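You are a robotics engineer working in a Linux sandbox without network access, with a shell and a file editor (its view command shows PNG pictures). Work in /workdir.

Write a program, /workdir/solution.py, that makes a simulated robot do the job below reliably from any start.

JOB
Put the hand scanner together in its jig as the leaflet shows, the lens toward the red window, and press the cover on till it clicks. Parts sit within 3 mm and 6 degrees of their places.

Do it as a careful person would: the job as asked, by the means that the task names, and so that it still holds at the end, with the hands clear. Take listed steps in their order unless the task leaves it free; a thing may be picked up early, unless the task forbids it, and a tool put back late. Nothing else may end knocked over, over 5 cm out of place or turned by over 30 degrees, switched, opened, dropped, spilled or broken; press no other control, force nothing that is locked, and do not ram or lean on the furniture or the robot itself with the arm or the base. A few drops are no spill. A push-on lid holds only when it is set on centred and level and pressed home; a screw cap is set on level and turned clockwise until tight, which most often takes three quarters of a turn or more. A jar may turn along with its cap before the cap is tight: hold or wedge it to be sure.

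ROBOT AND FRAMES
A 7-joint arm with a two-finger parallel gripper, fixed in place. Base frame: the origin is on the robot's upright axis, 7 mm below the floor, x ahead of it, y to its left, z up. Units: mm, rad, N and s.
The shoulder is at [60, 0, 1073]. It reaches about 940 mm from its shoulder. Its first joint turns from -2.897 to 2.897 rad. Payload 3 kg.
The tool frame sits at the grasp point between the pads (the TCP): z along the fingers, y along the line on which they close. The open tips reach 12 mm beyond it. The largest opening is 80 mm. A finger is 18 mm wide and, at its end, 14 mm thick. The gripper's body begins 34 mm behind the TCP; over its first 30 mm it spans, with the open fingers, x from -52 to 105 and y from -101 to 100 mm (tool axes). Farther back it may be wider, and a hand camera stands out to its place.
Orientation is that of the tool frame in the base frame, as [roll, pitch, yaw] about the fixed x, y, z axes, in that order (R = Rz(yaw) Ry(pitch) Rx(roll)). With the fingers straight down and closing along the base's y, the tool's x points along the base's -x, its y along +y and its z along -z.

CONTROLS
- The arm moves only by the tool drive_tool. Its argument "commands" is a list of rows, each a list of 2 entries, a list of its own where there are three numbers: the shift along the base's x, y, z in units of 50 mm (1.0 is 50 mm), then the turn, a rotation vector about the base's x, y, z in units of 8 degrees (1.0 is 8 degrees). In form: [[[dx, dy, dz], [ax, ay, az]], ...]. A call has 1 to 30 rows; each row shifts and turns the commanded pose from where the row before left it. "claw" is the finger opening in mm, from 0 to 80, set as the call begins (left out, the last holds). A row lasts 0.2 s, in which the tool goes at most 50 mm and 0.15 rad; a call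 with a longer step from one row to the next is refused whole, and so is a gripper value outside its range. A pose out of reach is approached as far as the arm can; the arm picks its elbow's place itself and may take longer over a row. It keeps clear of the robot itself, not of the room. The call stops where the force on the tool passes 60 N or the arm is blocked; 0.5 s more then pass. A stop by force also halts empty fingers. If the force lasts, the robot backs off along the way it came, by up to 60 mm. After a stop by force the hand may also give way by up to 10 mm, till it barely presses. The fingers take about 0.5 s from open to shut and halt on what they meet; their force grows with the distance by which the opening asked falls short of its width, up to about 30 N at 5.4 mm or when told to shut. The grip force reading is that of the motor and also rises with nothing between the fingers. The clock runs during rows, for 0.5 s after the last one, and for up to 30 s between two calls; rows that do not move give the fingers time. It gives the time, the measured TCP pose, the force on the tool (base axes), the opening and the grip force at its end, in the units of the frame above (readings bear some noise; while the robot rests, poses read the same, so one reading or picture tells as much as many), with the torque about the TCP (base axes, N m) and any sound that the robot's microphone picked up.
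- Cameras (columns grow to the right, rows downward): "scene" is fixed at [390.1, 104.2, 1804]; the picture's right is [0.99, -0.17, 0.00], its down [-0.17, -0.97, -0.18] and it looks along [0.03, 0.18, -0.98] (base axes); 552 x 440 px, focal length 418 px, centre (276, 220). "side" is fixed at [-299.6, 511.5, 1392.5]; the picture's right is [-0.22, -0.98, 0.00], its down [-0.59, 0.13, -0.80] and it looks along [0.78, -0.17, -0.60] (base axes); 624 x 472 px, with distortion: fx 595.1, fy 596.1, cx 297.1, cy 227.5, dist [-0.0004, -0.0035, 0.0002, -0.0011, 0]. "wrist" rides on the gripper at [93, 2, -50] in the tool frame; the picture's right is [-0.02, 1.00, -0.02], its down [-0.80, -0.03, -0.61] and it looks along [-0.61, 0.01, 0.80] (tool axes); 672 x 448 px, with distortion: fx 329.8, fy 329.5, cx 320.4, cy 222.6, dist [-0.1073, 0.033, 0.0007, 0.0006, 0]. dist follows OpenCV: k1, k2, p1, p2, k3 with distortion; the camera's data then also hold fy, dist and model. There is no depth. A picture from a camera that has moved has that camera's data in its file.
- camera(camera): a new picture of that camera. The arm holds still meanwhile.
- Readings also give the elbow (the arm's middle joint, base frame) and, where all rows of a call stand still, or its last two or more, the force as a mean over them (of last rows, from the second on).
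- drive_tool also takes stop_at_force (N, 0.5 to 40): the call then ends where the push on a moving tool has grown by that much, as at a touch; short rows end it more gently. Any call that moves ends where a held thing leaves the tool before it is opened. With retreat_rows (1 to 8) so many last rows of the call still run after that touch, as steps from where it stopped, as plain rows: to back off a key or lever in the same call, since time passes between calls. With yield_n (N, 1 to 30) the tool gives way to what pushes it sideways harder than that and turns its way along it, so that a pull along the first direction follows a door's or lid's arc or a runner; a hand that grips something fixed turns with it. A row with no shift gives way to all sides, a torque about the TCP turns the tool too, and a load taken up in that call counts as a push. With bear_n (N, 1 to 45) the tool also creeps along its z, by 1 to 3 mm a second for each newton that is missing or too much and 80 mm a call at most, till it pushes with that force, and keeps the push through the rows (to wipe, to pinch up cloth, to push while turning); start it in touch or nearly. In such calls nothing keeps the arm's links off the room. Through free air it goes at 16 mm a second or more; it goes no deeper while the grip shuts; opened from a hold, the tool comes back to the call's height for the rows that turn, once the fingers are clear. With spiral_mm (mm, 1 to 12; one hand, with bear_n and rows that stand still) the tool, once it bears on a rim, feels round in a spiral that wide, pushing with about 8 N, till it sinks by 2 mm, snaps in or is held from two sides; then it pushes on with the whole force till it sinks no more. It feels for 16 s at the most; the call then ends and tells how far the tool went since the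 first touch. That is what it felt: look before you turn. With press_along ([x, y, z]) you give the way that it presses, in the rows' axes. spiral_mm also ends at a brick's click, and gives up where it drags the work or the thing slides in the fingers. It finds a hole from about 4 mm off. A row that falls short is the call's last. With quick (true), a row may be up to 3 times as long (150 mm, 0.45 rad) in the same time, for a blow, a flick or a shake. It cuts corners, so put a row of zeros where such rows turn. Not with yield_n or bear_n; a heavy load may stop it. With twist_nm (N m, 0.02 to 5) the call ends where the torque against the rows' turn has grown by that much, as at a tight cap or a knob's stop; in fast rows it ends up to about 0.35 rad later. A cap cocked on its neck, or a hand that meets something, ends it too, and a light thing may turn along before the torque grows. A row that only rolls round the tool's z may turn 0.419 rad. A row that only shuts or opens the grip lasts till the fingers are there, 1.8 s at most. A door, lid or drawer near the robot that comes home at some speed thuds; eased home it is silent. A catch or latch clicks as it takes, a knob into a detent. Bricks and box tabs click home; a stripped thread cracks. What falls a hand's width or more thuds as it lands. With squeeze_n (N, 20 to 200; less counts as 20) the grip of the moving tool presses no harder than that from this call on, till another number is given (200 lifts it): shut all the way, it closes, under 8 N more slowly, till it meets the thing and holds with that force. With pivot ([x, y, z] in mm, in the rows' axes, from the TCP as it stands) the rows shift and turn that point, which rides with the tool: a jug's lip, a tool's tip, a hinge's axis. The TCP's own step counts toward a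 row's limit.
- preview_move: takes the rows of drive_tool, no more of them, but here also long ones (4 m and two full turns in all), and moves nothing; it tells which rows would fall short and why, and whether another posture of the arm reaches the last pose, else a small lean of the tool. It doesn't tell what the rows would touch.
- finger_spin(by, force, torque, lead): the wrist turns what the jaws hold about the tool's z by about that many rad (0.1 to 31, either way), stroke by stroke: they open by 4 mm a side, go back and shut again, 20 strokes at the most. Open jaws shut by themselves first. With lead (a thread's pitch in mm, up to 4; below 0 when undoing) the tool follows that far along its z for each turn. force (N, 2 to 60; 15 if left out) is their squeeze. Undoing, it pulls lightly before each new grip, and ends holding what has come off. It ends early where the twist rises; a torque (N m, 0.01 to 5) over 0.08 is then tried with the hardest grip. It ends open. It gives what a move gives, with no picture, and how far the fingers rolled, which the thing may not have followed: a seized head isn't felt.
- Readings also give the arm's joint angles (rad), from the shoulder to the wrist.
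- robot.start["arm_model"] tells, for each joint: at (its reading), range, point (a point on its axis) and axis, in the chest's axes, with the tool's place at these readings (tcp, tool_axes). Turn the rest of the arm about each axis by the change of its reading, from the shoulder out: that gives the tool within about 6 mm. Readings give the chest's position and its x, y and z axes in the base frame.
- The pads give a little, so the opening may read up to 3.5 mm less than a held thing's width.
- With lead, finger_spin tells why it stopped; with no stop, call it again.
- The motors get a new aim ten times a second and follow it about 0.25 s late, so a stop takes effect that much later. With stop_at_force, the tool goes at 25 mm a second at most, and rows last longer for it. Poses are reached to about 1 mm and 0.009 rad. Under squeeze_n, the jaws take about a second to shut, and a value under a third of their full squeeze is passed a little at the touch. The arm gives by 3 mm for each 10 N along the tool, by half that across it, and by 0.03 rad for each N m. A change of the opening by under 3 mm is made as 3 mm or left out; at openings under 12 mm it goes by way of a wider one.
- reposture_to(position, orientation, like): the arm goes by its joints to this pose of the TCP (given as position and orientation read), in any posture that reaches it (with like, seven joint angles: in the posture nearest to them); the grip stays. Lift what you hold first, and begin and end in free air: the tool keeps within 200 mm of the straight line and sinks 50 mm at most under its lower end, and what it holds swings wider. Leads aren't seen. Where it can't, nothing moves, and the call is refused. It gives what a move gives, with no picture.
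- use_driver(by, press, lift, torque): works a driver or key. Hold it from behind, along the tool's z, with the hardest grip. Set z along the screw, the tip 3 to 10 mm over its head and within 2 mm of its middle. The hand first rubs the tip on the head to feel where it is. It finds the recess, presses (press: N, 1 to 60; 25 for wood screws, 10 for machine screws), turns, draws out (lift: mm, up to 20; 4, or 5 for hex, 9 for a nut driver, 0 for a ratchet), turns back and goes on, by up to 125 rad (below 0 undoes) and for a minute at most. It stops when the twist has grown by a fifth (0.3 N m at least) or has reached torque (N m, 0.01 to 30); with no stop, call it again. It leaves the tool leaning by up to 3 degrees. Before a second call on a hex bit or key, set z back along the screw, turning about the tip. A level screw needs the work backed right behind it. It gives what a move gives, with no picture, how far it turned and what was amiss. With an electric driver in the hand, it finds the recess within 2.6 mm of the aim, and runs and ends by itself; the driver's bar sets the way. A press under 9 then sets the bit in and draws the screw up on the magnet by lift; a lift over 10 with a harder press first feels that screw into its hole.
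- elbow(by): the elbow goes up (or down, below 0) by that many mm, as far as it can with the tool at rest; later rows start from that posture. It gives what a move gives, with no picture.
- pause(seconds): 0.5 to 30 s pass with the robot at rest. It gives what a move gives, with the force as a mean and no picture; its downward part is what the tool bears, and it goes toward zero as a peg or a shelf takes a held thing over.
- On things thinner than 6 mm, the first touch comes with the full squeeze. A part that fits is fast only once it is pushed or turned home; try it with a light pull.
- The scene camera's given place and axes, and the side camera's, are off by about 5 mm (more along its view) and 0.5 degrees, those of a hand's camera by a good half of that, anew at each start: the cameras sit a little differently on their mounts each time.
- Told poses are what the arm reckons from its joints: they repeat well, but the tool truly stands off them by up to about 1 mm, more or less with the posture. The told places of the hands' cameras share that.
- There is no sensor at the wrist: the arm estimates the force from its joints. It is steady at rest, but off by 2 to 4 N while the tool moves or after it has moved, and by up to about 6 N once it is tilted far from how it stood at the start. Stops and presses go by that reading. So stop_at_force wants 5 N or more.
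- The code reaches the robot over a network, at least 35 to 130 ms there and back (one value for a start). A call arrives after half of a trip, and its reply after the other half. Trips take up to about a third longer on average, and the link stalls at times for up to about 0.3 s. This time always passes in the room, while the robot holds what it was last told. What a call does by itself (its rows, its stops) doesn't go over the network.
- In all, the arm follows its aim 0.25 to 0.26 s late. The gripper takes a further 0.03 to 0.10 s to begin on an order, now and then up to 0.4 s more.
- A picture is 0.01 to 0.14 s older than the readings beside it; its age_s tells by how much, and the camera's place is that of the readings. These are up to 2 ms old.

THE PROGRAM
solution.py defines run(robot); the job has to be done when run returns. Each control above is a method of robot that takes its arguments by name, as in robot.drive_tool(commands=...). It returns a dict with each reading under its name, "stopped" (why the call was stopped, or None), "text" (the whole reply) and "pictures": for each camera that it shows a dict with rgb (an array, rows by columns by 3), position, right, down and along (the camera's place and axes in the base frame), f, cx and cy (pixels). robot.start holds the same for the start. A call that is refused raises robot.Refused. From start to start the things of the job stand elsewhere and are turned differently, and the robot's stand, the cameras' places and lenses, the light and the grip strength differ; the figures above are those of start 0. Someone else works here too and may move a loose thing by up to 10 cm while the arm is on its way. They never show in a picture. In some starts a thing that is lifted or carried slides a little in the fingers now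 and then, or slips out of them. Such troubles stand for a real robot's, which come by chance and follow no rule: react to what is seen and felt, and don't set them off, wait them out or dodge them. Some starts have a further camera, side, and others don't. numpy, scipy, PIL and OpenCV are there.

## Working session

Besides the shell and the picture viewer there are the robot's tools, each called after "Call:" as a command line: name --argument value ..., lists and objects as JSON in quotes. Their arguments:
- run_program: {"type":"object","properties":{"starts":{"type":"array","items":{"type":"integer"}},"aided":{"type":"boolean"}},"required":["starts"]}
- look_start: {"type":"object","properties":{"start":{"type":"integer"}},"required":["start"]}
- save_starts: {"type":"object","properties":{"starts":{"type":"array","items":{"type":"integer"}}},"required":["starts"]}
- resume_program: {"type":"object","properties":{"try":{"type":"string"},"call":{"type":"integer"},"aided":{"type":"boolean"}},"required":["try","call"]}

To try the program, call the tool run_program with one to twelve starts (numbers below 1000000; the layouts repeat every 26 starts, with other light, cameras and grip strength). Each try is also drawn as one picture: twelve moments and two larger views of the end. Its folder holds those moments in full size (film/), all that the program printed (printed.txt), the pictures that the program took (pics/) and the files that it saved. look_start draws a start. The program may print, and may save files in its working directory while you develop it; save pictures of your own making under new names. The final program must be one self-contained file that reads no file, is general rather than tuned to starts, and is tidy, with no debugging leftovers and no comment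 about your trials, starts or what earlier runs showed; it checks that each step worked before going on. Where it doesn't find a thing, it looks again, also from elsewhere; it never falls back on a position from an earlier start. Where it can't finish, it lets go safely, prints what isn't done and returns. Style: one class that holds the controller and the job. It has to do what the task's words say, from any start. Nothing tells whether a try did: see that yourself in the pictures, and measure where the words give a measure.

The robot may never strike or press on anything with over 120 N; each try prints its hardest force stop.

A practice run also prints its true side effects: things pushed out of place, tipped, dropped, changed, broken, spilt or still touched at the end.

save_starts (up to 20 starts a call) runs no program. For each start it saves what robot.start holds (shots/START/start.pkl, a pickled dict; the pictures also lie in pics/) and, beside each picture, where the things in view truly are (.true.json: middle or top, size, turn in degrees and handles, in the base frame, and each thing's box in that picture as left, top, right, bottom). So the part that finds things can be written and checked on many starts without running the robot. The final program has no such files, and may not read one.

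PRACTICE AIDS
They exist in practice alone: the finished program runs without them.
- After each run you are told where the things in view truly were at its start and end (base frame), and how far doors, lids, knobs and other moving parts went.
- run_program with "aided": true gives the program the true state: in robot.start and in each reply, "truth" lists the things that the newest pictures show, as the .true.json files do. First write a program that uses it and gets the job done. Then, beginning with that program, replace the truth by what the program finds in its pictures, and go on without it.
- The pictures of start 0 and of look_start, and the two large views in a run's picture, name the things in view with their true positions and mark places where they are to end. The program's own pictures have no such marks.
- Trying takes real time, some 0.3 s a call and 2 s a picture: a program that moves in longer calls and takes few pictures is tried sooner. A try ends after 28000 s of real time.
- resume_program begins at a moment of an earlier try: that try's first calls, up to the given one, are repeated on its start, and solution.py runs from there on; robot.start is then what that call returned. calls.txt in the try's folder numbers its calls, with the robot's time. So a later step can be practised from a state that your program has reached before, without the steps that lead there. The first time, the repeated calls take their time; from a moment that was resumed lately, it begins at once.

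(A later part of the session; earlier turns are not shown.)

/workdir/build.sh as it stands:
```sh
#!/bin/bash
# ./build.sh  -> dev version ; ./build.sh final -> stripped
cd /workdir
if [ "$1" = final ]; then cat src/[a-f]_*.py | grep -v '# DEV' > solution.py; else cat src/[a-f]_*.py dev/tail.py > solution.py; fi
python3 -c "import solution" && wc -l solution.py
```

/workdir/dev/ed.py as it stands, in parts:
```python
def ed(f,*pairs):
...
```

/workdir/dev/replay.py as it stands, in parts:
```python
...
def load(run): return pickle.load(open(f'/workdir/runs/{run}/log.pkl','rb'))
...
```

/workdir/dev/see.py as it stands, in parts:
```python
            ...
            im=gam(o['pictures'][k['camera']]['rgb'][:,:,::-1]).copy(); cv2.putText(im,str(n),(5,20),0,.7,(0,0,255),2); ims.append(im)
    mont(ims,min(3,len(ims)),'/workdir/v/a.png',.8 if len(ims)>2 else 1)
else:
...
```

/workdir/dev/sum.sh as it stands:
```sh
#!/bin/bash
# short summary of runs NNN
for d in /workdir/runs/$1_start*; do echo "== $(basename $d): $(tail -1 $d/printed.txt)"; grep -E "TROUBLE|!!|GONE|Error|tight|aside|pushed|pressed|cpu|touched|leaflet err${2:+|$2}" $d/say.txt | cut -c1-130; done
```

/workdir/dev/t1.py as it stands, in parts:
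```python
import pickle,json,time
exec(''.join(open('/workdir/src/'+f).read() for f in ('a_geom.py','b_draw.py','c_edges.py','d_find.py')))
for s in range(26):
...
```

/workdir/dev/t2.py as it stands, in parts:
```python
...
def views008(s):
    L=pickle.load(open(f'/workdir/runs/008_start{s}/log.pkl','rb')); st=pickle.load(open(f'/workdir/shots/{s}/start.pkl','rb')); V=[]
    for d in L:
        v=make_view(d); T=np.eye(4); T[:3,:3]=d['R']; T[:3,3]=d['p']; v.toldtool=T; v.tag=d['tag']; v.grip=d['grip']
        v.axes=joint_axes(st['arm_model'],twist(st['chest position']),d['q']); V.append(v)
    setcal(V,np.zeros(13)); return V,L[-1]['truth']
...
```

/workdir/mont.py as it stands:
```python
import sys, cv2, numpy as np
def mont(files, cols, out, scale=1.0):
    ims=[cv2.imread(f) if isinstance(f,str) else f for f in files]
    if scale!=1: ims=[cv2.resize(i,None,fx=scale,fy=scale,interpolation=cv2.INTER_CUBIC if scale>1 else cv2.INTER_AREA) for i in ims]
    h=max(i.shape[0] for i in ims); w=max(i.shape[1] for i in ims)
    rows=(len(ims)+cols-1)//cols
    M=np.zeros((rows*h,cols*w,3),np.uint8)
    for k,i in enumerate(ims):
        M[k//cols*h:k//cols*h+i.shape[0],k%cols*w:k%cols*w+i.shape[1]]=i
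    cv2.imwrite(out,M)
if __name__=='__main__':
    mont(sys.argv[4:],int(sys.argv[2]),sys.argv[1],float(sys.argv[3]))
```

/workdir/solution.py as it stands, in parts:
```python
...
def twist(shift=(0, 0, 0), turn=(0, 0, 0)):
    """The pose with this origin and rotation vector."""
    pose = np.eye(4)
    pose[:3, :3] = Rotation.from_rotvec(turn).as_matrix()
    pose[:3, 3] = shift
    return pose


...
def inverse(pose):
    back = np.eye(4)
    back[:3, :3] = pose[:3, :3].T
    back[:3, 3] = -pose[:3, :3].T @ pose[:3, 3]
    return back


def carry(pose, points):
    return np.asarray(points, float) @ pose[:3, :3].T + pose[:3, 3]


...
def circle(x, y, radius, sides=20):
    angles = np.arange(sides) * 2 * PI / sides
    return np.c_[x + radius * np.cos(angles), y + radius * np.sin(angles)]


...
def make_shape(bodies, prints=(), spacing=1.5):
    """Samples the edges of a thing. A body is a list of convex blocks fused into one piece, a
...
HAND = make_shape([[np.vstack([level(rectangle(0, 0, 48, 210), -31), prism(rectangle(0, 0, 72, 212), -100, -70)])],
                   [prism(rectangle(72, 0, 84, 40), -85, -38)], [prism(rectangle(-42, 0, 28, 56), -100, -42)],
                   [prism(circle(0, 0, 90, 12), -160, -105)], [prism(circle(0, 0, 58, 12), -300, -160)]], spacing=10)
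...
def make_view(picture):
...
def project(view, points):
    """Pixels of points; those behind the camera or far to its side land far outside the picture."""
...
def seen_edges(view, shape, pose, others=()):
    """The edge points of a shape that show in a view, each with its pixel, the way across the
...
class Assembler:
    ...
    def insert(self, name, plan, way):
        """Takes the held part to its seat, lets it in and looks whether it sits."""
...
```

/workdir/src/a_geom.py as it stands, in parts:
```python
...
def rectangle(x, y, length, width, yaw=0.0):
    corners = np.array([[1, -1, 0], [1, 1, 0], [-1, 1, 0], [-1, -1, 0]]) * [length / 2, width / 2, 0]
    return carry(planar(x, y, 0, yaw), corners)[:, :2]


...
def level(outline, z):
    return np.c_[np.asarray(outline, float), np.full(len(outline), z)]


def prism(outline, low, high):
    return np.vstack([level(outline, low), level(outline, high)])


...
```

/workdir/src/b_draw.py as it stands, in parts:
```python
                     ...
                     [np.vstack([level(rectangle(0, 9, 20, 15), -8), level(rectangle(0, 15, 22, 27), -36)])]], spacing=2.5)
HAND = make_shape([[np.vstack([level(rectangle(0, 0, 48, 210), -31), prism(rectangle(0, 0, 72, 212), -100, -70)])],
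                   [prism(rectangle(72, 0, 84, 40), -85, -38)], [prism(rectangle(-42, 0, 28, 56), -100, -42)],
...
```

```bash
cd /workdir && ls; ls shots | tr '\n' ' '; ls shots/1 shots/1/pics; head -c 1500 info.txt; python3 -c "
import pickle
s=pickle.load(open('shots/1/start.pkl','rb')); print(s.keys()); print(s['arm_model'])"
```

```text
build.sh
dev
info.txt
mont.py
pics
runs
shots
solution.py
src
src_ctx2
start0
v
0 1 10 1000 11 12 13 14 15 16 17 18 19 2 20 21 22 23 24 25 26 27 3 4 48 5 52 6 7 8 9 999999 shots/1:
pics
start.pkl

shots/1/pics:
000_scene.json
000_scene.png
000_scene.true.json
000_side.json
000_side.png
000_side.true.json
000_wrist.json
000_wrist.png
000_wrist.true.json
0 [421.1, 241.0, 1073.1] [-3.142, 0.0, -3.142] 418.0 [ 390.1  104.2 1804. ]
     scanner shell [388, 549, 761] [119, 160, 28] 58.0 0 [747.0, 776.0] 
    er scan module [321, 704, 764] [36, 24, 33] 120.0 0 [747.0, 781.0] 
    e battery pack [209, 621, 764] [18, 61, 34] 11.0 0 [747.0, 782.0] 
    scanner window [694, 178, 769] [3, 35, 35] 50.0 0 [751.0, 786.0] 
     circuit board [750, 72, 755] [33, 32, 15] 87.0 0 [747.0, 762.0] 
    canner trigger [633, 170, 759] [34, 22, 23] 177.0 0 [747.0, 770.0] 
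    scanner cover [627, 303, 758] [119, 160, 22] -38.0 0 [747.0, 769.0] 
    canner leaflet [617, 581, 893] [423, 136, 292] -43.0 0 [747.0, 1039.0] 
    other: []
1 [438.3, 206.6, 991.2] [3.141, -0.002, 3.14] 440.9 [ 369.9  549.7 1787.6]
     scanner shell [501, 381, 750] [138, 185, 33] -47.0 0 [733.0, 766.0] 
    er scan module [49, 628, 753] [42, 28, 39] 83.0 0 [733.0, 772.0] 
    e battery pack [261, 788, 753] [20, 71, 40] -75.0 0 [733.0, 773.0] 
    scanner window [543, 252, 758] [3, 41, 41] 64.0 0 [738.0, 778.0] 
     circuit board [660, 462, 742] [39, 37, 17] -97.0 0 [733.0, 750.0] 
    canner trigger [704, 271, 747] [39, 25, 27] 54.0 0 [733.0, 760.0] 
    scanner cover [185, 618, 746] [138, 185, 26] -136.0 0 [733.0, 759.0] 
    other: ['shoelace pack', 'button tin', 'brown order box inner wall']
2 [351.4, 406.9, 1035.8] [3.141, 0.0, 3.141] 563.5 [ 733.6   -4.5 2103.7]
     scanner shell [406, 509, 752] [127, 171, 30] 35.0 0 [737.0, 767.0] 
    er scan module [297, 622, 755] dict_keys(['stopped', 'text', 'time_s', 'position', 'orientation', 'contact_force', 'moment', 'grip_width', 'gripper_force', 'joint angles', 'elbow', 'chest position', 'chest axes', 'pictures', 'arm_model'])
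{'at': [0.48887, -0.23719, 0.011, 2.55743, 0.00471, 0.82292, 0.49759], 'range': [[-2.86234, 2.86234], [-1.72788, 1.72788], [-2.86234, 2.86234], [0.10472, 3.03687], [-2.86234, 2.86234], [-0.57596, 3.12414], [-3.64774, 2.07694]], 'point': [[60.0, 0.0, 0.0], [60.0, 0.0, 0.0], [-5.5, -34.9, 307.2], [64.8, 3.6, 326.5], [361.2, 164.7, 125.3], [361.2, 164.7, 125.3], [438.4, 206.6, 18.2]], 'axis': [[0.0, 0.0, 1.0], [-0.4696, 0.8829, 0.0], [-0.2074, -0.1103, 0.972], [-0.479, 0.8778, -0.0026], [0.6434, 0.3491, -0.6813], [-0.4761, 0.8794, 0.0009], [-0.0019, 0.0001, -1.0]], 'slides': [False, False, False, False, False, False, False], 'tcp': [438.2, 206.6, -81.8], 'tool_axes': [[-1.0, 0.0014, 0.0019], [0.0014, 1.0, 0.0001], [-0.0019, 0.0001, -1.0]]}
```

```bash
cd /workdir && cat > dev/hand.py <<'E'
import sys,pickle; sys.path.insert(0,'/workdir')
from solution import *
from mont import mont
ims=[]
for s in sys.argv[1:]:
    S=pickle.load(open(f'/workdir/shots/{s}/start.pkl','rb'))
    if 'side' not in S['pictures']: continue
    v=make_view(S['pictures']['side']); T=twist(S['position'],Rotation.from_euler('xyz',S['orientation']).as_rotvec())
    px=project(v,carry(T,HAND.corners)); lo=np.maximum(px.min(0)-25,0).astype(int); hi=(px.max(0)+35).astype(int)
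    im=(255*(S['pictures']['side']['rgb'][:,:,::-1]/255.)**.6).astype(np.uint8)[lo[1]:hi[1],lo[0]:hi[0]]; z=500/max(im.shape[:2])
    im=cv2.resize(im,None,fx=z,fy=z,interpolation=cv2.INTER_CUBIC)
    H=make_shape([[b] for b in HAND.blocks],spacing=4)
    for q in (seen_edges(v,H,T).pixels-lo+.5)*z-.5: cv2.circle(im,tuple(np.round(q*8).astype(int).tolist()),6,(0,0,255),-1,cv2.LINE_AA,3)
    e=carry(inverse(T),v.pose[:3,3]); cv2.putText(im,f'{s} az{math.degrees(math.atan2(e[1],e[0])):.0f}',(3,14),0,.5,(255,0,0),1); ims.append(im)
mont(ims,3,'/workdir/v/a.png')
E
python3 dev/hand.py 1 2 12 17 22 25
```

```text
(no output)
```

View /workdir/v/a.png

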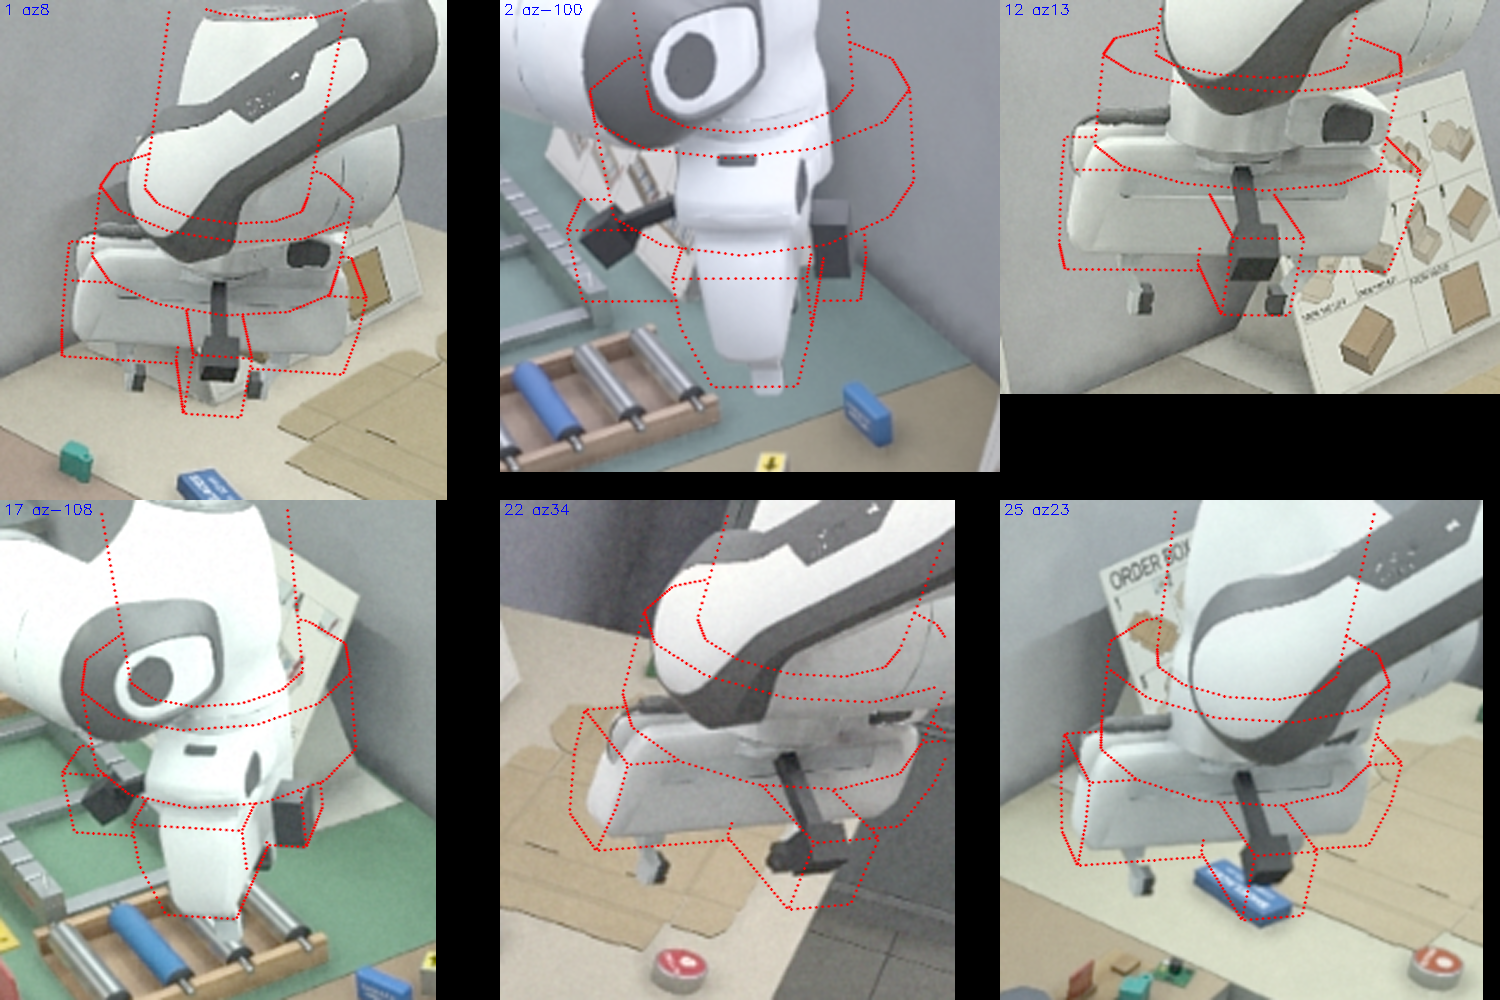

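```bash
cd /workdir && cat dev/ed.py && python3 - <<'E'
import sys; sys.path.insert(0,'dev')
from ed import ed
ed('b_draw.py', ('HAND = make_shape',None), '''HAND = make_shape([[np.vstack([level(rectangle(0, 0, 40, 202), -34), prism(rectangle(0, 2, 64, 205), -100, -75)])],
                   [prism(rectangle(69, 2, 82, 30), -82, -41)], [prism(rectangle(-40, 0, 24, 52), -100, -45)],
                   [prism(rectangle(0, -45, 62, 92), -145, -100)], [prism(rectangle(0, 52, 30, 104), -127, -100)],
                   [prism(circle(0, 0, 47, 12), -155, -100)], [prism(circle(0, 0, 56, 12), -295, -155)]], spacing=10)
''')
E
./build.sh; python3 dev/hand.py 1 2 12 17 22 25; cd dev; export OMP_NUM_THREADS=1 OPENBLAS_NUM_THREADS=1; python3 t11.py
```

```text
def ed(f,*pairs):
    f='/workdir/src/'+f; s=open(f).read()
    for a,b in zip(pairs[::2],pairs[1::2]):
        if isinstance(a,tuple):
            i=s.index(a[0]); j=s.index(a[1],i+1) if a[1] else len(s); s=s[:i]+b+s[j:]
        else:
            assert s.count(a)==1,(s.count(a),a); s=s.replace(a,b)
    open(f,'w').write(s)
1579 solution.py
016_start6 trigger jig [314.3 193.   -0.7] -58 shoulder [ -33.  -626.6  333.2] leaflet [ 58.7 118. ] 201.5 dist 951.0
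   725 30 39 32 -39 leaflet -3.3 leaflet 2.1 inf
   726 30 39 32 -40 leaflet -2.5 leaflet 2.1 inf
   728 30 -141 32 -40 leaflet -1.8 leaflet 2.1 inf
   729 30 -141 32 -40 leaflet -1.0 leaflet 2.1 inf
   726 30 -141 32 -41 leaflet -2.5 leaflet 2.1 inf
016_start7 board jig [270.  172.5  -0.6] -90 shoulder [  41.3 -451.9  328.4] leaflet [-19.5 133.4] 206.5 dist 742.0
   554 30 -45 13 5 wall 3 battery 1.9 0.0
   555 30 -45 13 4 wall 2.9 bench 0.6 0.0
   553 40 -45 13 11 wall 2.5 bench 0.5 0.0
   554 30 135 13 0 bench 3 battery 1.9 0.0
   555 30 135 13 -1 bench 2.9 bench 0.6 0.0
016_start8 module jig [-326.4  155.3   -0.3] 23 shoulder [  43.  -613.6  327.9] leaflet [ -7.8 118.2] 223.5 dist 914.0
   708 20 113 37 -15 leaflet 3 battery 2.0 1.8
   709 20 113 37 -15 leaflet 3 battery 2.0 1.9
   707 20 113 37 -15 leaflet 3 battery 2.0 1.7
   664 50 -67 37 -15 leaflet 3 battery 2.0 0.0
   710 20 113 37 -15 leaflet 3 battery 2.0 inf
```

View /workdir/v/a.png

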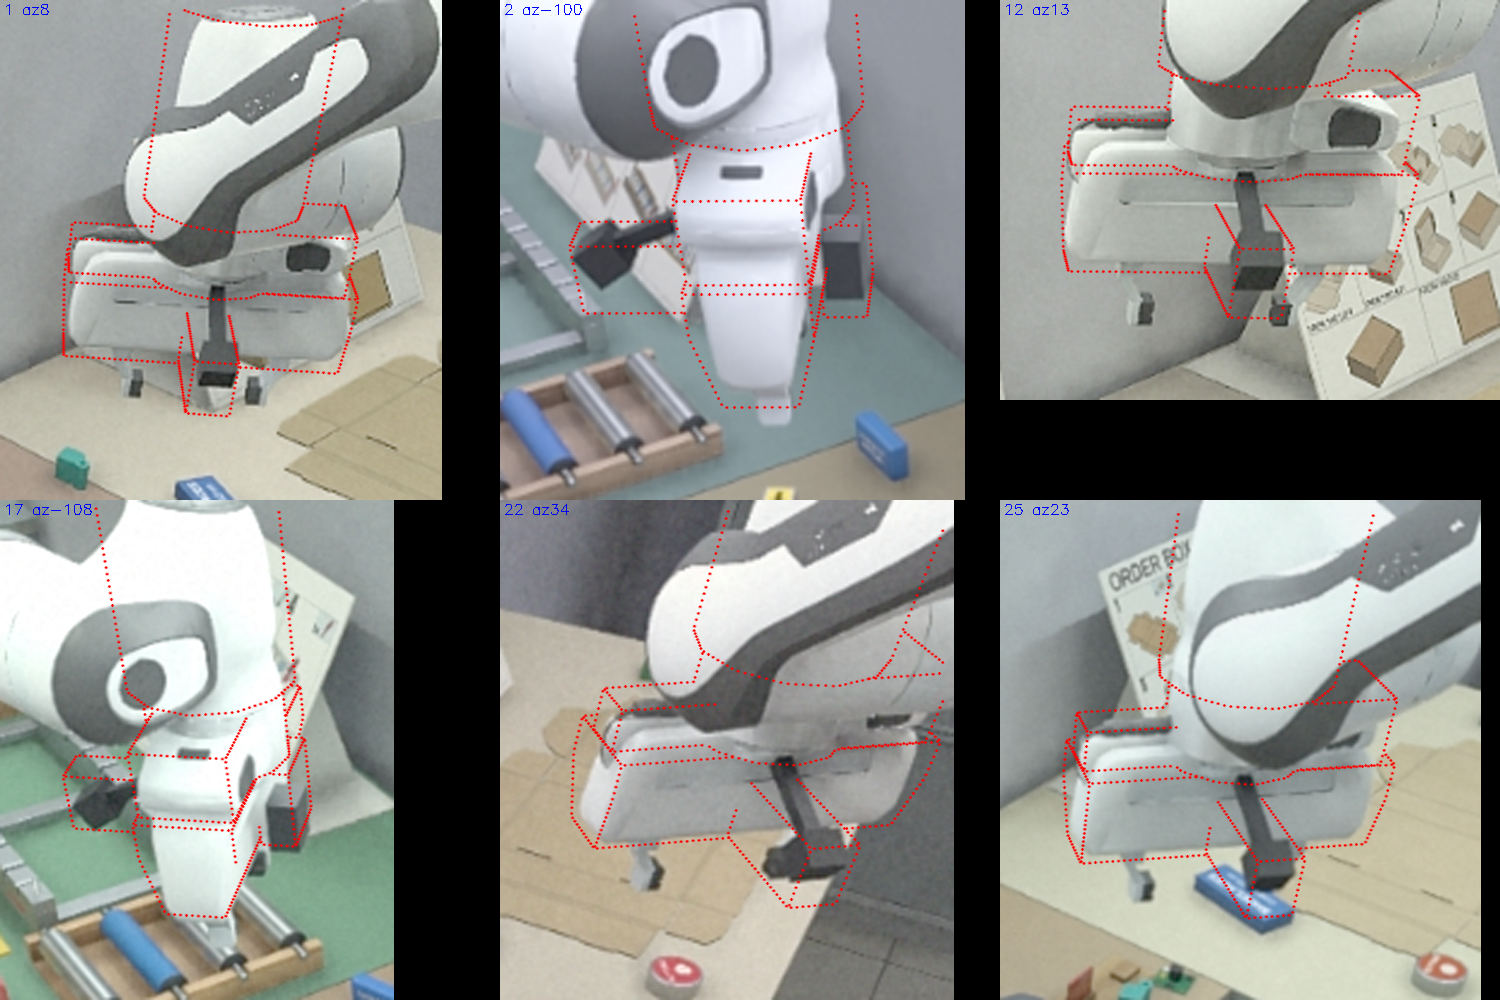

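Call:
run_program --starts '[11,12,13,14,15,16,17,18]' --aided true

```text
start 11: the program ran to its end; ended at 434 s after 268 calls; force stops 0; side effects: none; picture: runs/017_start11/film.png
truly, at the start (base frame, mm): lower scanner shell middle [572.0, 201.0, 753.0], turned -53.0 degrees; silver scan module middle [749.0, 227.0, 756.0], turned -70.0 degrees; blue battery pack middle [357.0, 657.0, 756.0], turned -30.0 degrees; red scanner window middle [642.0, 109.0, 761.0], turned 45.0 degrees; green circuit board middle [783.0, 291.0, 745.0], turned 89.0 degrees; teal scanner trigger middle [221.0, 664.0, 750.0], turned -175.0 degrees; scanner cover middle [313.0, 495.0, 750.0], turned 57.0 degrees; scanner leaflet middle [575.0, 498.0, 887.0], turned -41.0 degrees
truly, at the end (base frame, mm): lower scanner shell middle [456.0, 359.0, 761.0], turned -41.0 degrees; silver scan module middle [518.0, 386.0, 767.0], turned -41.0 degrees; blue battery pack middle [366.0, 484.0, 771.0], turned -85.0 degrees; red scanner window middle [540.0, 366.0, 768.0], turned -41.0 degrees; green circuit board middle [481.0, 416.0, 774.0], turned -41.0 degrees; teal scanner trigger middle [221.0, 664.0, 750.0], turned -175.0 degrees; scanner cover middle [293.0, 444.0, 750.0], turned 62.0 degrees; scanner leaflet middle [569.0, 498.0, 887.0], turned -44.0 degrees; steel roller middle [27.0, 692.0, 760.0], turned 49.0 degrees; steel roller middle [-11.0, 648.0, 760.0], turned -131.0 degrees; blue brake roller middle [-51.0, 602.0, 760.0], turned 49.0 degrees
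truly, parts that move: brown order box inner wall turns from 90 (shut) to 0 (open) degrees: -0 at the start, -0 to -0 on the way, -0 at the end; brown order box wall top turns from 90 (shut) to 0 (open) degrees: -0 at the start, -0 to -0 on the way, -0 at the end; brown order box front wall turns from 90 (shut) to 0 (open) degrees: -0 at the start, -0 to -0 on the way, -0 at the end; brown order box left front ear turns from 90 (shut) to 0 (open) degrees: -0 at the start, -0 to -0 on the way, -0 at the end; light switch rocker turns from -7 (shut) to 7 (open) degrees: 7 at the start, 7 to 7 on the way, 7 at the end
Trouble: the module is not where it was.
Trouble: the fingers did not close on the battery.
Trouble: the fingers did not close on the battery.
Trouble: the fingers did not close on the battery.
Trouble: the fingers did not close on the battery.
Trouble: the fingers did not close on the battery.
Trouble: the fingers did not close on the battery.
Trouble: the arm did not get where it was sent (out of reach).
Trouble: the arm did not get where it was sent (out of reach).
Trouble: the arm did not get where it was sent (out of reach).
Trouble: the arm did not get where it was sent (out of reach).
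Trouble: the arm did not get where it was sent (out of reach).
Trouble: the arm did not get where it was sent (out of reach).
Not done: battery, trigger, cover not in place.

start 12: the program ran to its end; ended at 399 s after 250 calls; force stops 0; side effects: none; picture: runs/017_start12/film.png
truly, at the start (base frame, mm): lower scanner shell middle [311.0, 560.0, 756.0], turned -29.0 degrees; silver scan module middle [203.0, 735.0, 758.0], turned 0.0 degrees; blue battery pack middle [289.0, 808.0, 759.0], turned 140.0 degrees; red scanner window middle [581.0, 200.0, 763.0], turned 53.0 degrees; green circuit board middle [763.0, 205.0, 749.0], turned -85.0 degrees; teal scanner trigger middle [580.0, 118.0, 753.0], turned 156.0 degrees; scanner cover middle [528.0, 325.0, 752.0], turned -53.0 degrees; scanner leaflet middle [581.0, 558.0, 893.0], turned -48.0 degrees; light switch rocker middle [781.0, 433.0, 1194.0], turned to 7.0 degrees (shut -7.0, open 7.0)
truly, at the end (base frame, mm): lower scanner shell middle [433.0, 456.0, 763.0], turned -48.0 degrees; silver scan module middle [495.0, 473.0, 769.0], turned -48.0 degrees; blue battery pack middle [380.0, 455.0, 770.0], turned -62.0 degrees; red scanner window middle [513.0, 454.0, 770.0], turned -49.0 degrees; green circuit board middle [464.0, 507.0, 776.0], turned -48.0 degrees; teal scanner trigger middle [435.0, 466.0, 771.0], turned -61.0 degrees; scanner cover middle [433.0, 456.0, 784.0], turned -48.0 degrees; scanner leaflet middle [581.0, 558.0, 893.0], turned -48.0 degrees
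truly, parts that move: light switch rocker turns from -7 (shut) to 7 (open) degrees: 7 at the start, 7 to 7 on the way, 7 at the end; brown order box inner wall turns from 90 (shut) to 0 (open) degrees: -0 at the start, -0 to -0 on the way, -0 at the end; brown order box wall top turns from 90 (shut) to 0 (open) degrees: -0 at the start, -0 to -0 on the way, -0 at the end; brown order box front wall turns from 90 (shut) to 0 (open) degrees: -0 at the start, -0 to -0 on the way, -0 at the end; brown order box left front ear turns from 90 (shut) to 0 (open) degrees: -0 at the start, -0 to -0 on the way, -0 at the end; brown order box right front ear turns from 90 (shut) to 0 (open) degrees: -0 at the start, -0 to -0 on the way, -0 at the end; brown order box left side turns from 90 (shut) to 0 (open) degrees: 0 at the start, 0 to 0 on the way, 0 at the end
Done: the scanner is together.

start 13: the program ran to its end; ended at 433 s after 275 calls; force stops 0; side effects: none; picture: runs/017_start13/film.png
truly, at the start (base frame, mm): lower scanner shell middle [237.0, 621.0, 751.0], turned -24.0 degrees; silver scan module middle [656.0, 480.0, 753.0], turned 40.0 degrees; blue battery pack middle [116.0, 728.0, 754.0], turned -95.0 degrees; red scanner window middle [623.0, 382.0, 758.0], turned 47.0 degrees; green circuit board middle [788.0, 450.0, 744.0], turned -54.0 degrees; teal scanner trigger middle [152.0, 827.0, 748.0], turned 6.0 degrees; scanner cover middle [514.0, 451.0, 748.0], turned -52.0 degrees
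truly, at the end (base frame, mm): lower scanner shell middle [387.0, 565.0, 759.0], turned -30.0 degrees; silver scan module middle [439.0, 601.0, 764.0], turned -30.0 degrees; blue battery pack middle [338.0, 547.0, 765.0], turned 136.0 degrees; red scanner window middle [463.0, 587.0, 765.0], turned -29.0 degrees; green circuit board middle [400.0, 622.0, 771.0], turned -31.0 degrees; teal scanner trigger middle [385.0, 574.0, 766.0], turned -44.0 degrees; scanner cover middle [387.0, 565.0, 779.0], turned -30.0 degrees; scanner leaflet middle [476.0, 718.0, 883.0], turned -28.0 degrees; light switch rocker middle [725.0, 650.0, 1189.0], turned to 7.0 degrees (shut -7.0, open 7.0)
truly, parts that move: brown order box inner wall turns from 90 (shut) to 0 (open) degrees: -0 at the start, -0 to -0 on the way, -0 at the end; brown order box wall top turns from 90 (shut) to 0 (open) degrees: -0 at the start, -0 to -0 on the way, -0 at the end; brown order box front wall turns from 90 (shut) to 0 (open) degrees: -0 at the start, -0 to -0 on the way, -0 at the end; brown order box left front ear turns from 90 (shut) to 0 (open) degrees: -0 at the start, -0 to -0 on the way, -0 at the end; light switch rocker turns from -7 (shut) to 7 (open) degrees: 7 at the start, 7 to 7 on the way, 7 at the end; brown order box right front ear turns from 90 (shut) to 0 (open) degrees: -0 at the start, -0 to -0 on the way, -0 at the end; brown order box left side turns from 90 (shut) to 0 (open) degrees: 0 at the start, 0 to 0 on the way, 0 at the end
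Done: the scanner is together.

start 14: the program ran to its end; ended at 412 s after 266 calls; force stops 0; side effects: none; picture: runs/017_start14/film.png
truly, at the start (base frame, mm): lower scanner shell middle [341.0, 498.0, 751.0], turned 20.0 degrees; silver scan module middle [230.0, 649.0, 754.0], turned 20.0 degrees; blue battery pack middle [749.0, 193.0, 754.0], turned -92.0 degrees; red scanner window middle [561.0, 90.0, 759.0], turned 33.0 degrees; green circuit board middle [775.0, 90.0, 744.0], turned -75.0 degrees; teal scanner trigger middle [441.0, 679.0, 749.0], turned 79.0 degrees; scanner cover middle [538.0, 203.0, 748.0], turned -46.0 degrees; button tin middle [516.0, -175.0, 747.0], turned -71.0 degrees; shoelace pack middle [631.0, -67.0, 758.0], turned -7.0 degrees; brown order box inner wall middle [631.0, -231.0, 738.0], turned to -0.0 degrees (shut 90.0, open 0.0); brown order box wall top middle [647.0, -256.0, 738.0], turned to -0.0 degrees (shut 90.0, open 0.0); brown order box right front ear middle [557.0, -346.0, 738.0], turned to -0.0 degrees (shut 90.0, open 0.0); brown order box front wall middle [662.0, -282.0, 738.0], turned to -0.0 degrees (shut 90.0, open 0.0); brown order box left front ear middle [767.0, -218.0, 738.0], turned to -0.0 degrees (shut 90.0, open 0.0)
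truly, at the end (base frame, mm): lower scanner shell middle [455.0, 376.0, 759.0], turned -59.0 degrees; silver scan module middle [516.0, 383.0, 764.0], turned -59.0 degrees; blue battery pack middle [405.0, 384.0, 765.0], turned -72.0 degrees; red scanner window middle [531.0, 361.0, 765.0], turned 121.0 degrees; green circuit board middle [493.0, 419.0, 771.0], turned -58.0 degrees; teal scanner trigger middle [458.0, 385.0, 766.0], turned -73.0 degrees; scanner cover middle [455.0, 376.0, 779.0], turned -59.0 degrees; scanner leaflet middle [613.0, 451.0, 886.0], turned -59.0 degrees; light switch rocker middle [792.0, 290.0, 1190.0], turned to 7.0 degrees (shut -7.0, open 7.0)
truly, parts that move: brown order box inner wall turns from 90 (shut) to 0 (open) degrees: -0 at the start, -0 to -0 on the way, -0 at the end; brown order box wall top turns from 90 (shut) to 0 (open) degrees: -0 at the start, -0 to -0 on the way, -0 at the end; brown order box right front ear turns from 90 (shut) to 0 (open) degrees: -0 at the start, -0 to -0 on the way, -0 at the end; brown order box front wall turns from 90 (shut) to 0 (open) degrees: -0 at the start, -0 to -0 on the way, -0 at the end; brown order box left front ear turns from 90 (shut) to 0 (open) degrees: -0 at the start, -0 to -0 on the way, -0 at the end; light switch rocker turns from -7 (shut) to 7 (open) degrees: 7 at the start, 7 to 7 on the way, 7 at the end; brown order box left side turns from 90 (shut) to 0 (open) degrees: 0 at the start, 0 to 0 on the way, 0 at the end
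Done: the scanner is together.

start 15: the program ran to its end; ended at 387 s after 236 calls; force stops 0; side effects: none; picture: runs/017_start15/film.png
truly, at the start (base frame, mm): lower scanner shell middle [350.0, 451.0, 747.0], turned -64.0 degrees; silver scan module middle [242.0, 538.0, 749.0], turned -107.0 degrees; blue battery pack middle [298.0, 633.0, 750.0], turned -96.0 degrees; red scanner window middle [636.0, 72.0, 754.0], turned 56.0 degrees; green circuit board middle [772.0, 168.0, 740.0], turned 83.0 degrees; teal scanner trigger middle [682.0, 160.0, 744.0], turned 21.0 degrees; scanner cover middle [576.0, 243.0, 744.0], turned 164.0 degrees; scanner leaflet middle [649.0, 446.0, 870.0], turned -51.0 degrees; blue brake roller middle [17.0, 665.0, 755.0], turned -139.0 degrees; steel roller middle [-28.0, 626.0, 755.0], turned -139.0 degrees; steel roller middle [61.0, 703.0, 755.0], turned 41.0 degrees
truly, at the end (base frame, mm): lower scanner shell middle [483.0, 352.0, 754.0], turned -49.0 degrees; silver scan module middle [543.0, 367.0, 760.0], turned -49.0 degrees; blue battery pack middle [433.0, 352.0, 760.0], turned -63.0 degrees; red scanner window middle [559.0, 348.0, 761.0], turned -49.0 degrees; green circuit board middle [514.0, 399.0, 766.0], turned -49.0 degrees; teal scanner trigger middle [485.0, 361.0, 761.0], turned -63.0 degrees; scanner cover middle [483.0, 352.0, 774.0], turned -49.0 degrees; scanner leaflet middle [649.0, 446.0, 870.0], turned -51.0 degrees; light switch rocker middle [830.0, 321.0, 1186.0], turned to 7.0 degrees (shut -7.0, open 7.0)
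truly, parts that move: brown order box inner wall turns from 90 (shut) to 0 (open) degrees: -0 at the start, -0 to -0 on the way, -0 at the end; light switch rocker turns from -7 (shut) to 7 (open) degrees: 7 at the start, 7 to 7 on the way, 7 at the end; brown order box wall top turns from 90 (shut) to 0 (open) degrees: -0 at the start, -0 to -0 on the way, -0 at the end; brown order box front wall turns from 90 (shut) to 0 (open) degrees: -0 at the start, -0 to -0 on the way, -0 at the end; brown order box left front ear turns from 90 (shut) to 0 (open) degrees: -0 at the start, -0 to -0 on the way, -0 at the end
Done: the scanner is together.

start 16: the program ran to its end; ended at 459 s after 280 calls; force stops 0; side effects: none; picture: runs/017_start16/film.png
truly, at the start (base frame, mm): lower scanner shell middle [15.0, 498.0, 750.0], turned -86.0 degrees; silver scan module middle [174.0, 404.0, 752.0], turned -177.0 degrees; blue battery pack middle [66.0, 767.0, 753.0], turned -125.0 degrees; red scanner window middle [504.0, 146.0, 757.0], turned 42.0 degrees; green circuit board middle [598.0, 353.0, 743.0], turned -28.0 degrees; teal scanner trigger middle [341.0, 233.0, 747.0], turned -151.0 degrees; scanner cover middle [453.0, 282.0, 747.0], turned 45.0 degrees; scanner leaflet middle [404.0, 524.0, 877.0], turned -36.0 degrees; light switch rocker middle [642.0, 426.0, 1188.0], turned to 7.0 degrees (shut -7.0, open 7.0)
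truly, at the end (base frame, mm): lower scanner shell middle [298.0, 375.0, 757.0], turned -36.0 degrees; silver scan module middle [353.0, 405.0, 763.0], turned -36.0 degrees; blue battery pack middle [248.0, 363.0, 763.0], turned 131.0 degrees; red scanner window middle [373.0, 389.0, 764.0], turned 144.0 degrees; green circuit board middle [316.0, 430.0, 769.0], turned -35.0 degrees; teal scanner trigger middle [297.0, 385.0, 765.0], turned -49.0 degrees; scanner cover middle [298.0, 375.0, 777.0], turned -36.0 degrees; scanner leaflet middle [404.0, 524.0, 877.0], turned -36.0 degrees; light switch rocker middle [642.0, 426.0, 1188.0], turned to 7.0 degrees (shut -7.0, open 7.0)
truly, parts that move: light switch rocker turns from -7 (shut) to 7 (open) degrees: 7 at the start, 7 to 7 on the way, 7 at the end; brown order box inner wall turns from 90 (shut) to 0 (open) degrees: -0 at the start, -0 to -0 on the way, -0 at the end; brown order box front wall turns from 90 (shut) to 0 (open) degrees: -0 at the start, -0 to -0 on the way, -0 at the end; brown order box left front ear turns from 90 (shut) to 0 (open) degrees: -0 at the start, -0 to -0 on the way, -0 at the end; brown order box wall top turns from 90 (shut) to 0 (open) degrees: -0 at the start, -0 to -0 on the way, -0 at the end
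Trouble: the module slipped out of the fingers.
Trouble: the battery slipped out of the fingers.
Done: the scanner is together.

start 17: the program ran to its end; ended at 459 s after 292 calls; force stops 0; side effects: none; picture: runs/017_start17/film.png
truly, at the start (base frame, mm): lower scanner shell middle [713.0, 301.0, 756.0], turned 132.0 degrees; silver scan module middle [435.0, 720.0, 758.0], turned 88.0 degrees; blue battery pack middle [390.0, 681.0, 759.0], turned 62.0 degrees; red scanner window middle [761.0, 147.0, 763.0], turned 59.0 degrees; green circuit board middle [820.0, 163.0, 749.0], turned 140.0 degrees; teal scanner trigger middle [660.0, 416.0, 761.0], turned 116.0 degrees; scanner cover middle [464.0, 543.0, 753.0], turned -136.0 degrees; scanner leaflet middle [699.0, 579.0, 881.0], turned -50.0 degrees
truly, at the end (base frame, mm): lower scanner shell middle [615.0, 411.0, 763.0], turned -49.0 degrees; silver scan module middle [675.0, 427.0, 769.0], turned -49.0 degrees; blue battery pack middle [565.0, 411.0, 769.0], turned 117.0 degrees; red scanner window middle [692.0, 407.0, 770.0], turned -49.0 degrees; green circuit board middle [645.0, 459.0, 775.0], turned -51.0 degrees; teal scanner trigger middle [617.0, 420.0, 770.0], turned -63.0 degrees; scanner cover middle [615.0, 411.0, 783.0], turned -49.0 degrees; scanner leaflet middle [699.0, 579.0, 881.0], turned -50.0 degrees; light switch rocker middle [962.0, 383.0, 1194.0], turned to 7.0 degrees (shut -7.0, open 7.0)
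truly, parts that move: brown order box inner wall turns from 90 (shut) to 0 (open) degrees: -0 at the start, -0 to -0 on the way, -0 at the end; brown order box wall top turns from 90 (shut) to 0 (open) degrees: -0 at the start, -0 to -0 on the way, -0 at the end; brown order box front wall turns from 90 (shut) to 0 (open) degrees: -0 at the start, -0 to -0 on the way, -0 at the end; brown order box right front ear turns from 90 (shut) to 0 (open) degrees: -0 at the start, -0 to -0 on the way, -0 at the end; light switch rocker turns from -7 (shut) to 7 (open) degrees: 7 at the start, 7 to 7 on the way, 7 at the end; brown order box left front ear turns from 90 (shut) to 0 (open) degrees: -0 at the start, -0 to -0 on the way, -0 at the end
Done: the scanner is together.

start 18: the program ran to its end; ended at 421 s after 240 calls; force stops 0; side effects: none; picture: runs/017_start18/film.png
truly, at the start (base frame, mm): lower scanner shell middle [438.0, 618.0, 765.0], turned -34.0 degrees; silver scan module middle [353.0, 740.0, 768.0], turned -53.0 degrees; blue battery pack middle [236.0, 751.0, 769.0], turned 40.0 degrees; red scanner window middle [679.0, 256.0, 774.0], turned 24.0 degrees; green circuit board middle [822.0, 375.0, 758.0], turned -90.0 degrees; teal scanner trigger middle [632.0, 224.0, 765.0], turned 73.0 degrees; scanner cover middle [589.0, 399.0, 762.0], turned 163.0 degrees
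truly, at the end (base frame, mm): lower scanner shell middle [539.0, 512.0, 774.0], turned -54.0 degrees; silver scan module middle [607.0, 524.0, 780.0], turned -54.0 degrees; blue battery pack middle [482.0, 516.0, 780.0], turned 112.0 degrees; red scanner window middle [624.0, 501.0, 781.0], turned -53.0 degrees; green circuit board middle [578.0, 563.0, 787.0], turned -54.0 degrees; teal scanner trigger middle [541.0, 522.0, 782.0], turned -68.0 degrees; scanner cover middle [589.0, 399.0, 762.0], turned 163.0 degrees; scanner leaflet middle [692.0, 616.0, 887.0], turned -53.0 degrees; light switch rocker middle [882.0, 453.0, 1202.0], turned to 7.0 degrees (shut -7.0, open 7.0)
truly, parts that move: light switch rocker turns from -7 (shut) to 7 (open) degrees: 7 at the start, 7 to 7 on the way, 7 at the end; brown order box inner wall turns from 90 (shut) to 0 (open) degrees: -0 at the start, -0 to -0 on the way, -0 at the end; brown order box wall top turns from 90 (shut) to 0 (open) degrees: -0 at the start, -0 to -0 on the way, -0 at the end; brown order box front wall turns from 90 (shut) to 0 (open) degrees: -0 at the start, -0 to -0 on the way, -0 at the end; brown order box left front ear turns from 90 (shut) to 0 (open) degrees: -0 at the start, -0 to -0 on the way, -0 at the end
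Trouble: the battery is not where it was.
Trouble: there is no way to take the window as it lies.
Trouble: there is no way to take the window as it lies.
Trouble: there is no way to take the window as it lies.
Trouble: there is no way to take the window as it lies.
Trouble: there is no way to take the window as it lies.
Trouble: there is no way to take the window as it lies.
Trouble: there is no way to take the window as it lies.
Trouble: there is no way to take the window as it lies.
Not done: window, cover not in place.
```

```bash
cd /workdir; dev/sum.sh 017 | grep -v "no way\|out of reach" | cut -c1-110 | head -100; grep -n "battery" runs/017_start11/say.txt | head -30
```

```text
== 017_start11: Not done: battery, trigger, cover not in place.
24 touched True 1.08
25 leaflet err [-0.1 -0.2 0.0] 2.00 -0.24
56 TROUBLE the module is not where it was
118 aside board 5.74 [285.0 49.0 0.0] 14.12 20.19
170 TROUBLE the fingers did not close on the battery
180 TROUBLE the fingers did not close on the battery
190 TROUBLE the fingers did not close on the battery
200 TROUBLE the fingers did not close on the battery
210 TROUBLE the fingers did not close on the battery
220 TROUBLE the fingers did not close on the battery
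234 tight route 7 10
236 tight route 7 10
238 tight route 7 10
244 GONE cover
244 aside battery 20.91 [-136.6 48.0 34.5] 37.72 29.75
255 tight route 7 10
264 tight route 7 10
266 tight route 7 10
268 cpu 116.25
== 017_start12: Done: the scanner is together.
24 touched True 0.51
25 leaflet err [3.6 2.1 -0.3] 7.00 1.13
152 pushed [0.5 0.1 1.0] [-2.5 -0.7 3.0]
172 pressed 0.40 [-10.4 -16.2 48.3] False
245   !! heard: snap
245 pressed 1.29 [-8.1 -11.2 34.3] True
250 cpu 75.59
== 017_start13: Done: the scanner is together.
24 touched True 0.82
25 leaflet err [-0.4 -2.0 0.1] 9.00 -1.68
43 pushed [0.1 -0.3 0.3] [1.0 1.2 -0.4]
165 pressed 0.39 [-9.4 -19.6 48.6] False
170 aside trigger 6.77 [-279.5 -3.5 -0.0] 32.44 20.38
270   !! heard: snap
270 pressed 0.91 [-7.8 -17.0 41.5] True
275 cpu 81.10
== 017_start14: Done: the scanner is together.
24 touched True 0.31
25 leaflet err [0.3 -0.4 -0.0] 2.00 -0.04
72 pushed [-0.9 -0.2 -0.5] [1.2 0.6 1.1]
145 pushed [0.5 -0.7 1.4] [-1.9 -2.4 2.3]
171 pushed [0.3 -0.8 3.4] [2.3 -0.5 -1.3]
192 pressed -0.07 [-7.2 -13.0 48.6] False
247 pushed [0.4 0.3 2.0] [-0.7 0.0 -0.7]
261   !! heard: snap
261 pressed 0.78 [-3.0 -6.7 21.8] True
266 cpu 77.91
== 017_start15: Done: the scanner is together.
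24 touched True 0.25
25 leaflet err [-1.2 1.1 0.2] 5.00 -0.21
147 pushed [-0.6 0.2 0.5] [-1.9 -0.2 5.8]
165 pressed 0.27 [-14.1 -11.8 49.6] False
229   !! heard: snap
231 pressed 0.84 [-5.0 -4.4 17.8] True
236 cpu 80.35
== 017_start16: Done: the scanner is together.
24 touched True 0.44
25 leaflet err [2.9 3.8 -0.4] 4.00 0.53
63   !! stopped in row 13: the held thing left the tool; the commanded pose is now the measured one
63 TROUBLE the module slipped out of the fingers
166   !! stopped in row 4: the held thing left the tool; the commanded pose is now the measured one
166 TROUBLE the battery slipped out of the fingers
208 pressed 0.38 [-7.1 -11.8 49.7] False
262 pushed [-0.7 0.4 1.4] [-0.9 -1.2 4.8]
271   !! heard: snap
275 pressed 1.27 [-2.6 -5.5 20.1] True
280 cpu 91.40
== 017_start17: Done: the scanner is together.
24 touched True 0.11
25 leaflet err [-4.4 0.8 0.5] 3.00 -1.48
25 aside trigger 7.44 [-279.1 -63.8 -0.0] 31.23 0.29
68 aside module 3.16 [132.5 -26.0 -0.0] 23.68 10.37
137 aside board 4.64 [195.0 -41.0 0.1] 12.67 10.32
219 pressed 0.55 [-16.1 -12.3 49.4] False
273 pushed [0.2 0.5 2.0] [0.1 0.4 3.7]
287   !! heard: snap
287 pressed 1.54 [-6.9 -7.8 18.1] True
292 cpu 83.62
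== 017_start18: Not done: window, cover not in place.
24 touched True 0.29
25 leaflet err [-1.0 1.3 0.3] 5.00 0.06
138 TROUBLE the battery is not where it was
164 pushed [-0.3 0.6 0.4] [-2.1 0.0 1.5]
196 pressed -0.10 [-16.6 -17.7 47.6] False
240 cpu 132.21
7:22 found battery 0.85 [true [0.3 -0.3 0.1] 180.0 0]
18:25 at battery [true [0.5 -0.1 1.0] 180.0 0]
109:161 PLAN battery 21.85 19.63 37.63 0 [0.0 37.5 39.5] 50.00 -103.69
110:163 refit battery 0.86 0.98 [-0.8 -0.6 0.1] 0.36
111:165 refit battery 0.88 0.97 [0.1 -0.1 0.8] 0.52
112:165 still battery [1.0 1.0] 0.90
116:168 refit battery 0.84 0.97 [0.1 -0.0 -0.1] 0.61
118:170 TROUBLE the fingers did not close on the battery
119:171 PLAN battery 24.59 19.63 37.63 0 [0.0 37.5 39.5] 50.00 -103.69
120:173 refit battery 0.86 0.97 [-0.2 -0.1 -0.0] 0.62
121:175 refit battery 0.87 0.98 [0.1 -0.0 0.1] 0.76
122:175 still battery [1.0 1.0] 0.90
125:178 refit battery 0.86 0.91 [0.0 0.1 -0.1] 0.77
127:180 TROUBLE the fingers did not close on the battery
128:181 PLAN battery 27.53 19.63 37.63 0 [0.0 37.5 39.5] 50.00 -103.69
129:183 refit battery 0.87 0.98 [-0.3 -0.2 -0.1] 0.78
130:185 refit battery 0.87 0.96 [0.1 -0.0 -0.2] 0.76
131:185 still battery [1.0 1.0] 0.90
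134:188 refit battery 0.84 0.98 [0.0 0.1 -0.1] 0.83
136:190 TROUBLE the fingers did not close on the battery
137:191 PLAN battery 30.54 19.63 37.63 0 [0.0 37.5 39.5] 50.00 -103.69
138:193 refit battery 0.87 0.98 [-0.1 0.2 0.0] 0.83
139:195 refit battery 0.86 0.98 [0.1 -0.1 0.7] 0.85
140:195 still battery [1.0 1.0] 0.89
143:198 refit battery 0.85 0.94 [0.0 -0.1 -0.1] 1.02
145:200 TROUBLE the fingers did not close on the battery
146:201 PLAN battery 33.41 19.63 37.63 0 [0.0 37.5 39.5] 50.00 -103.69
147:203 refit battery 0.87 0.96 [-0.1 -0.3 -0.1] 1.03
148:205 refit battery 0.87 0.98 [0.0 0.2 -0.2] 1.14
149:205 still battery [1.0 1.0] 0.90
```

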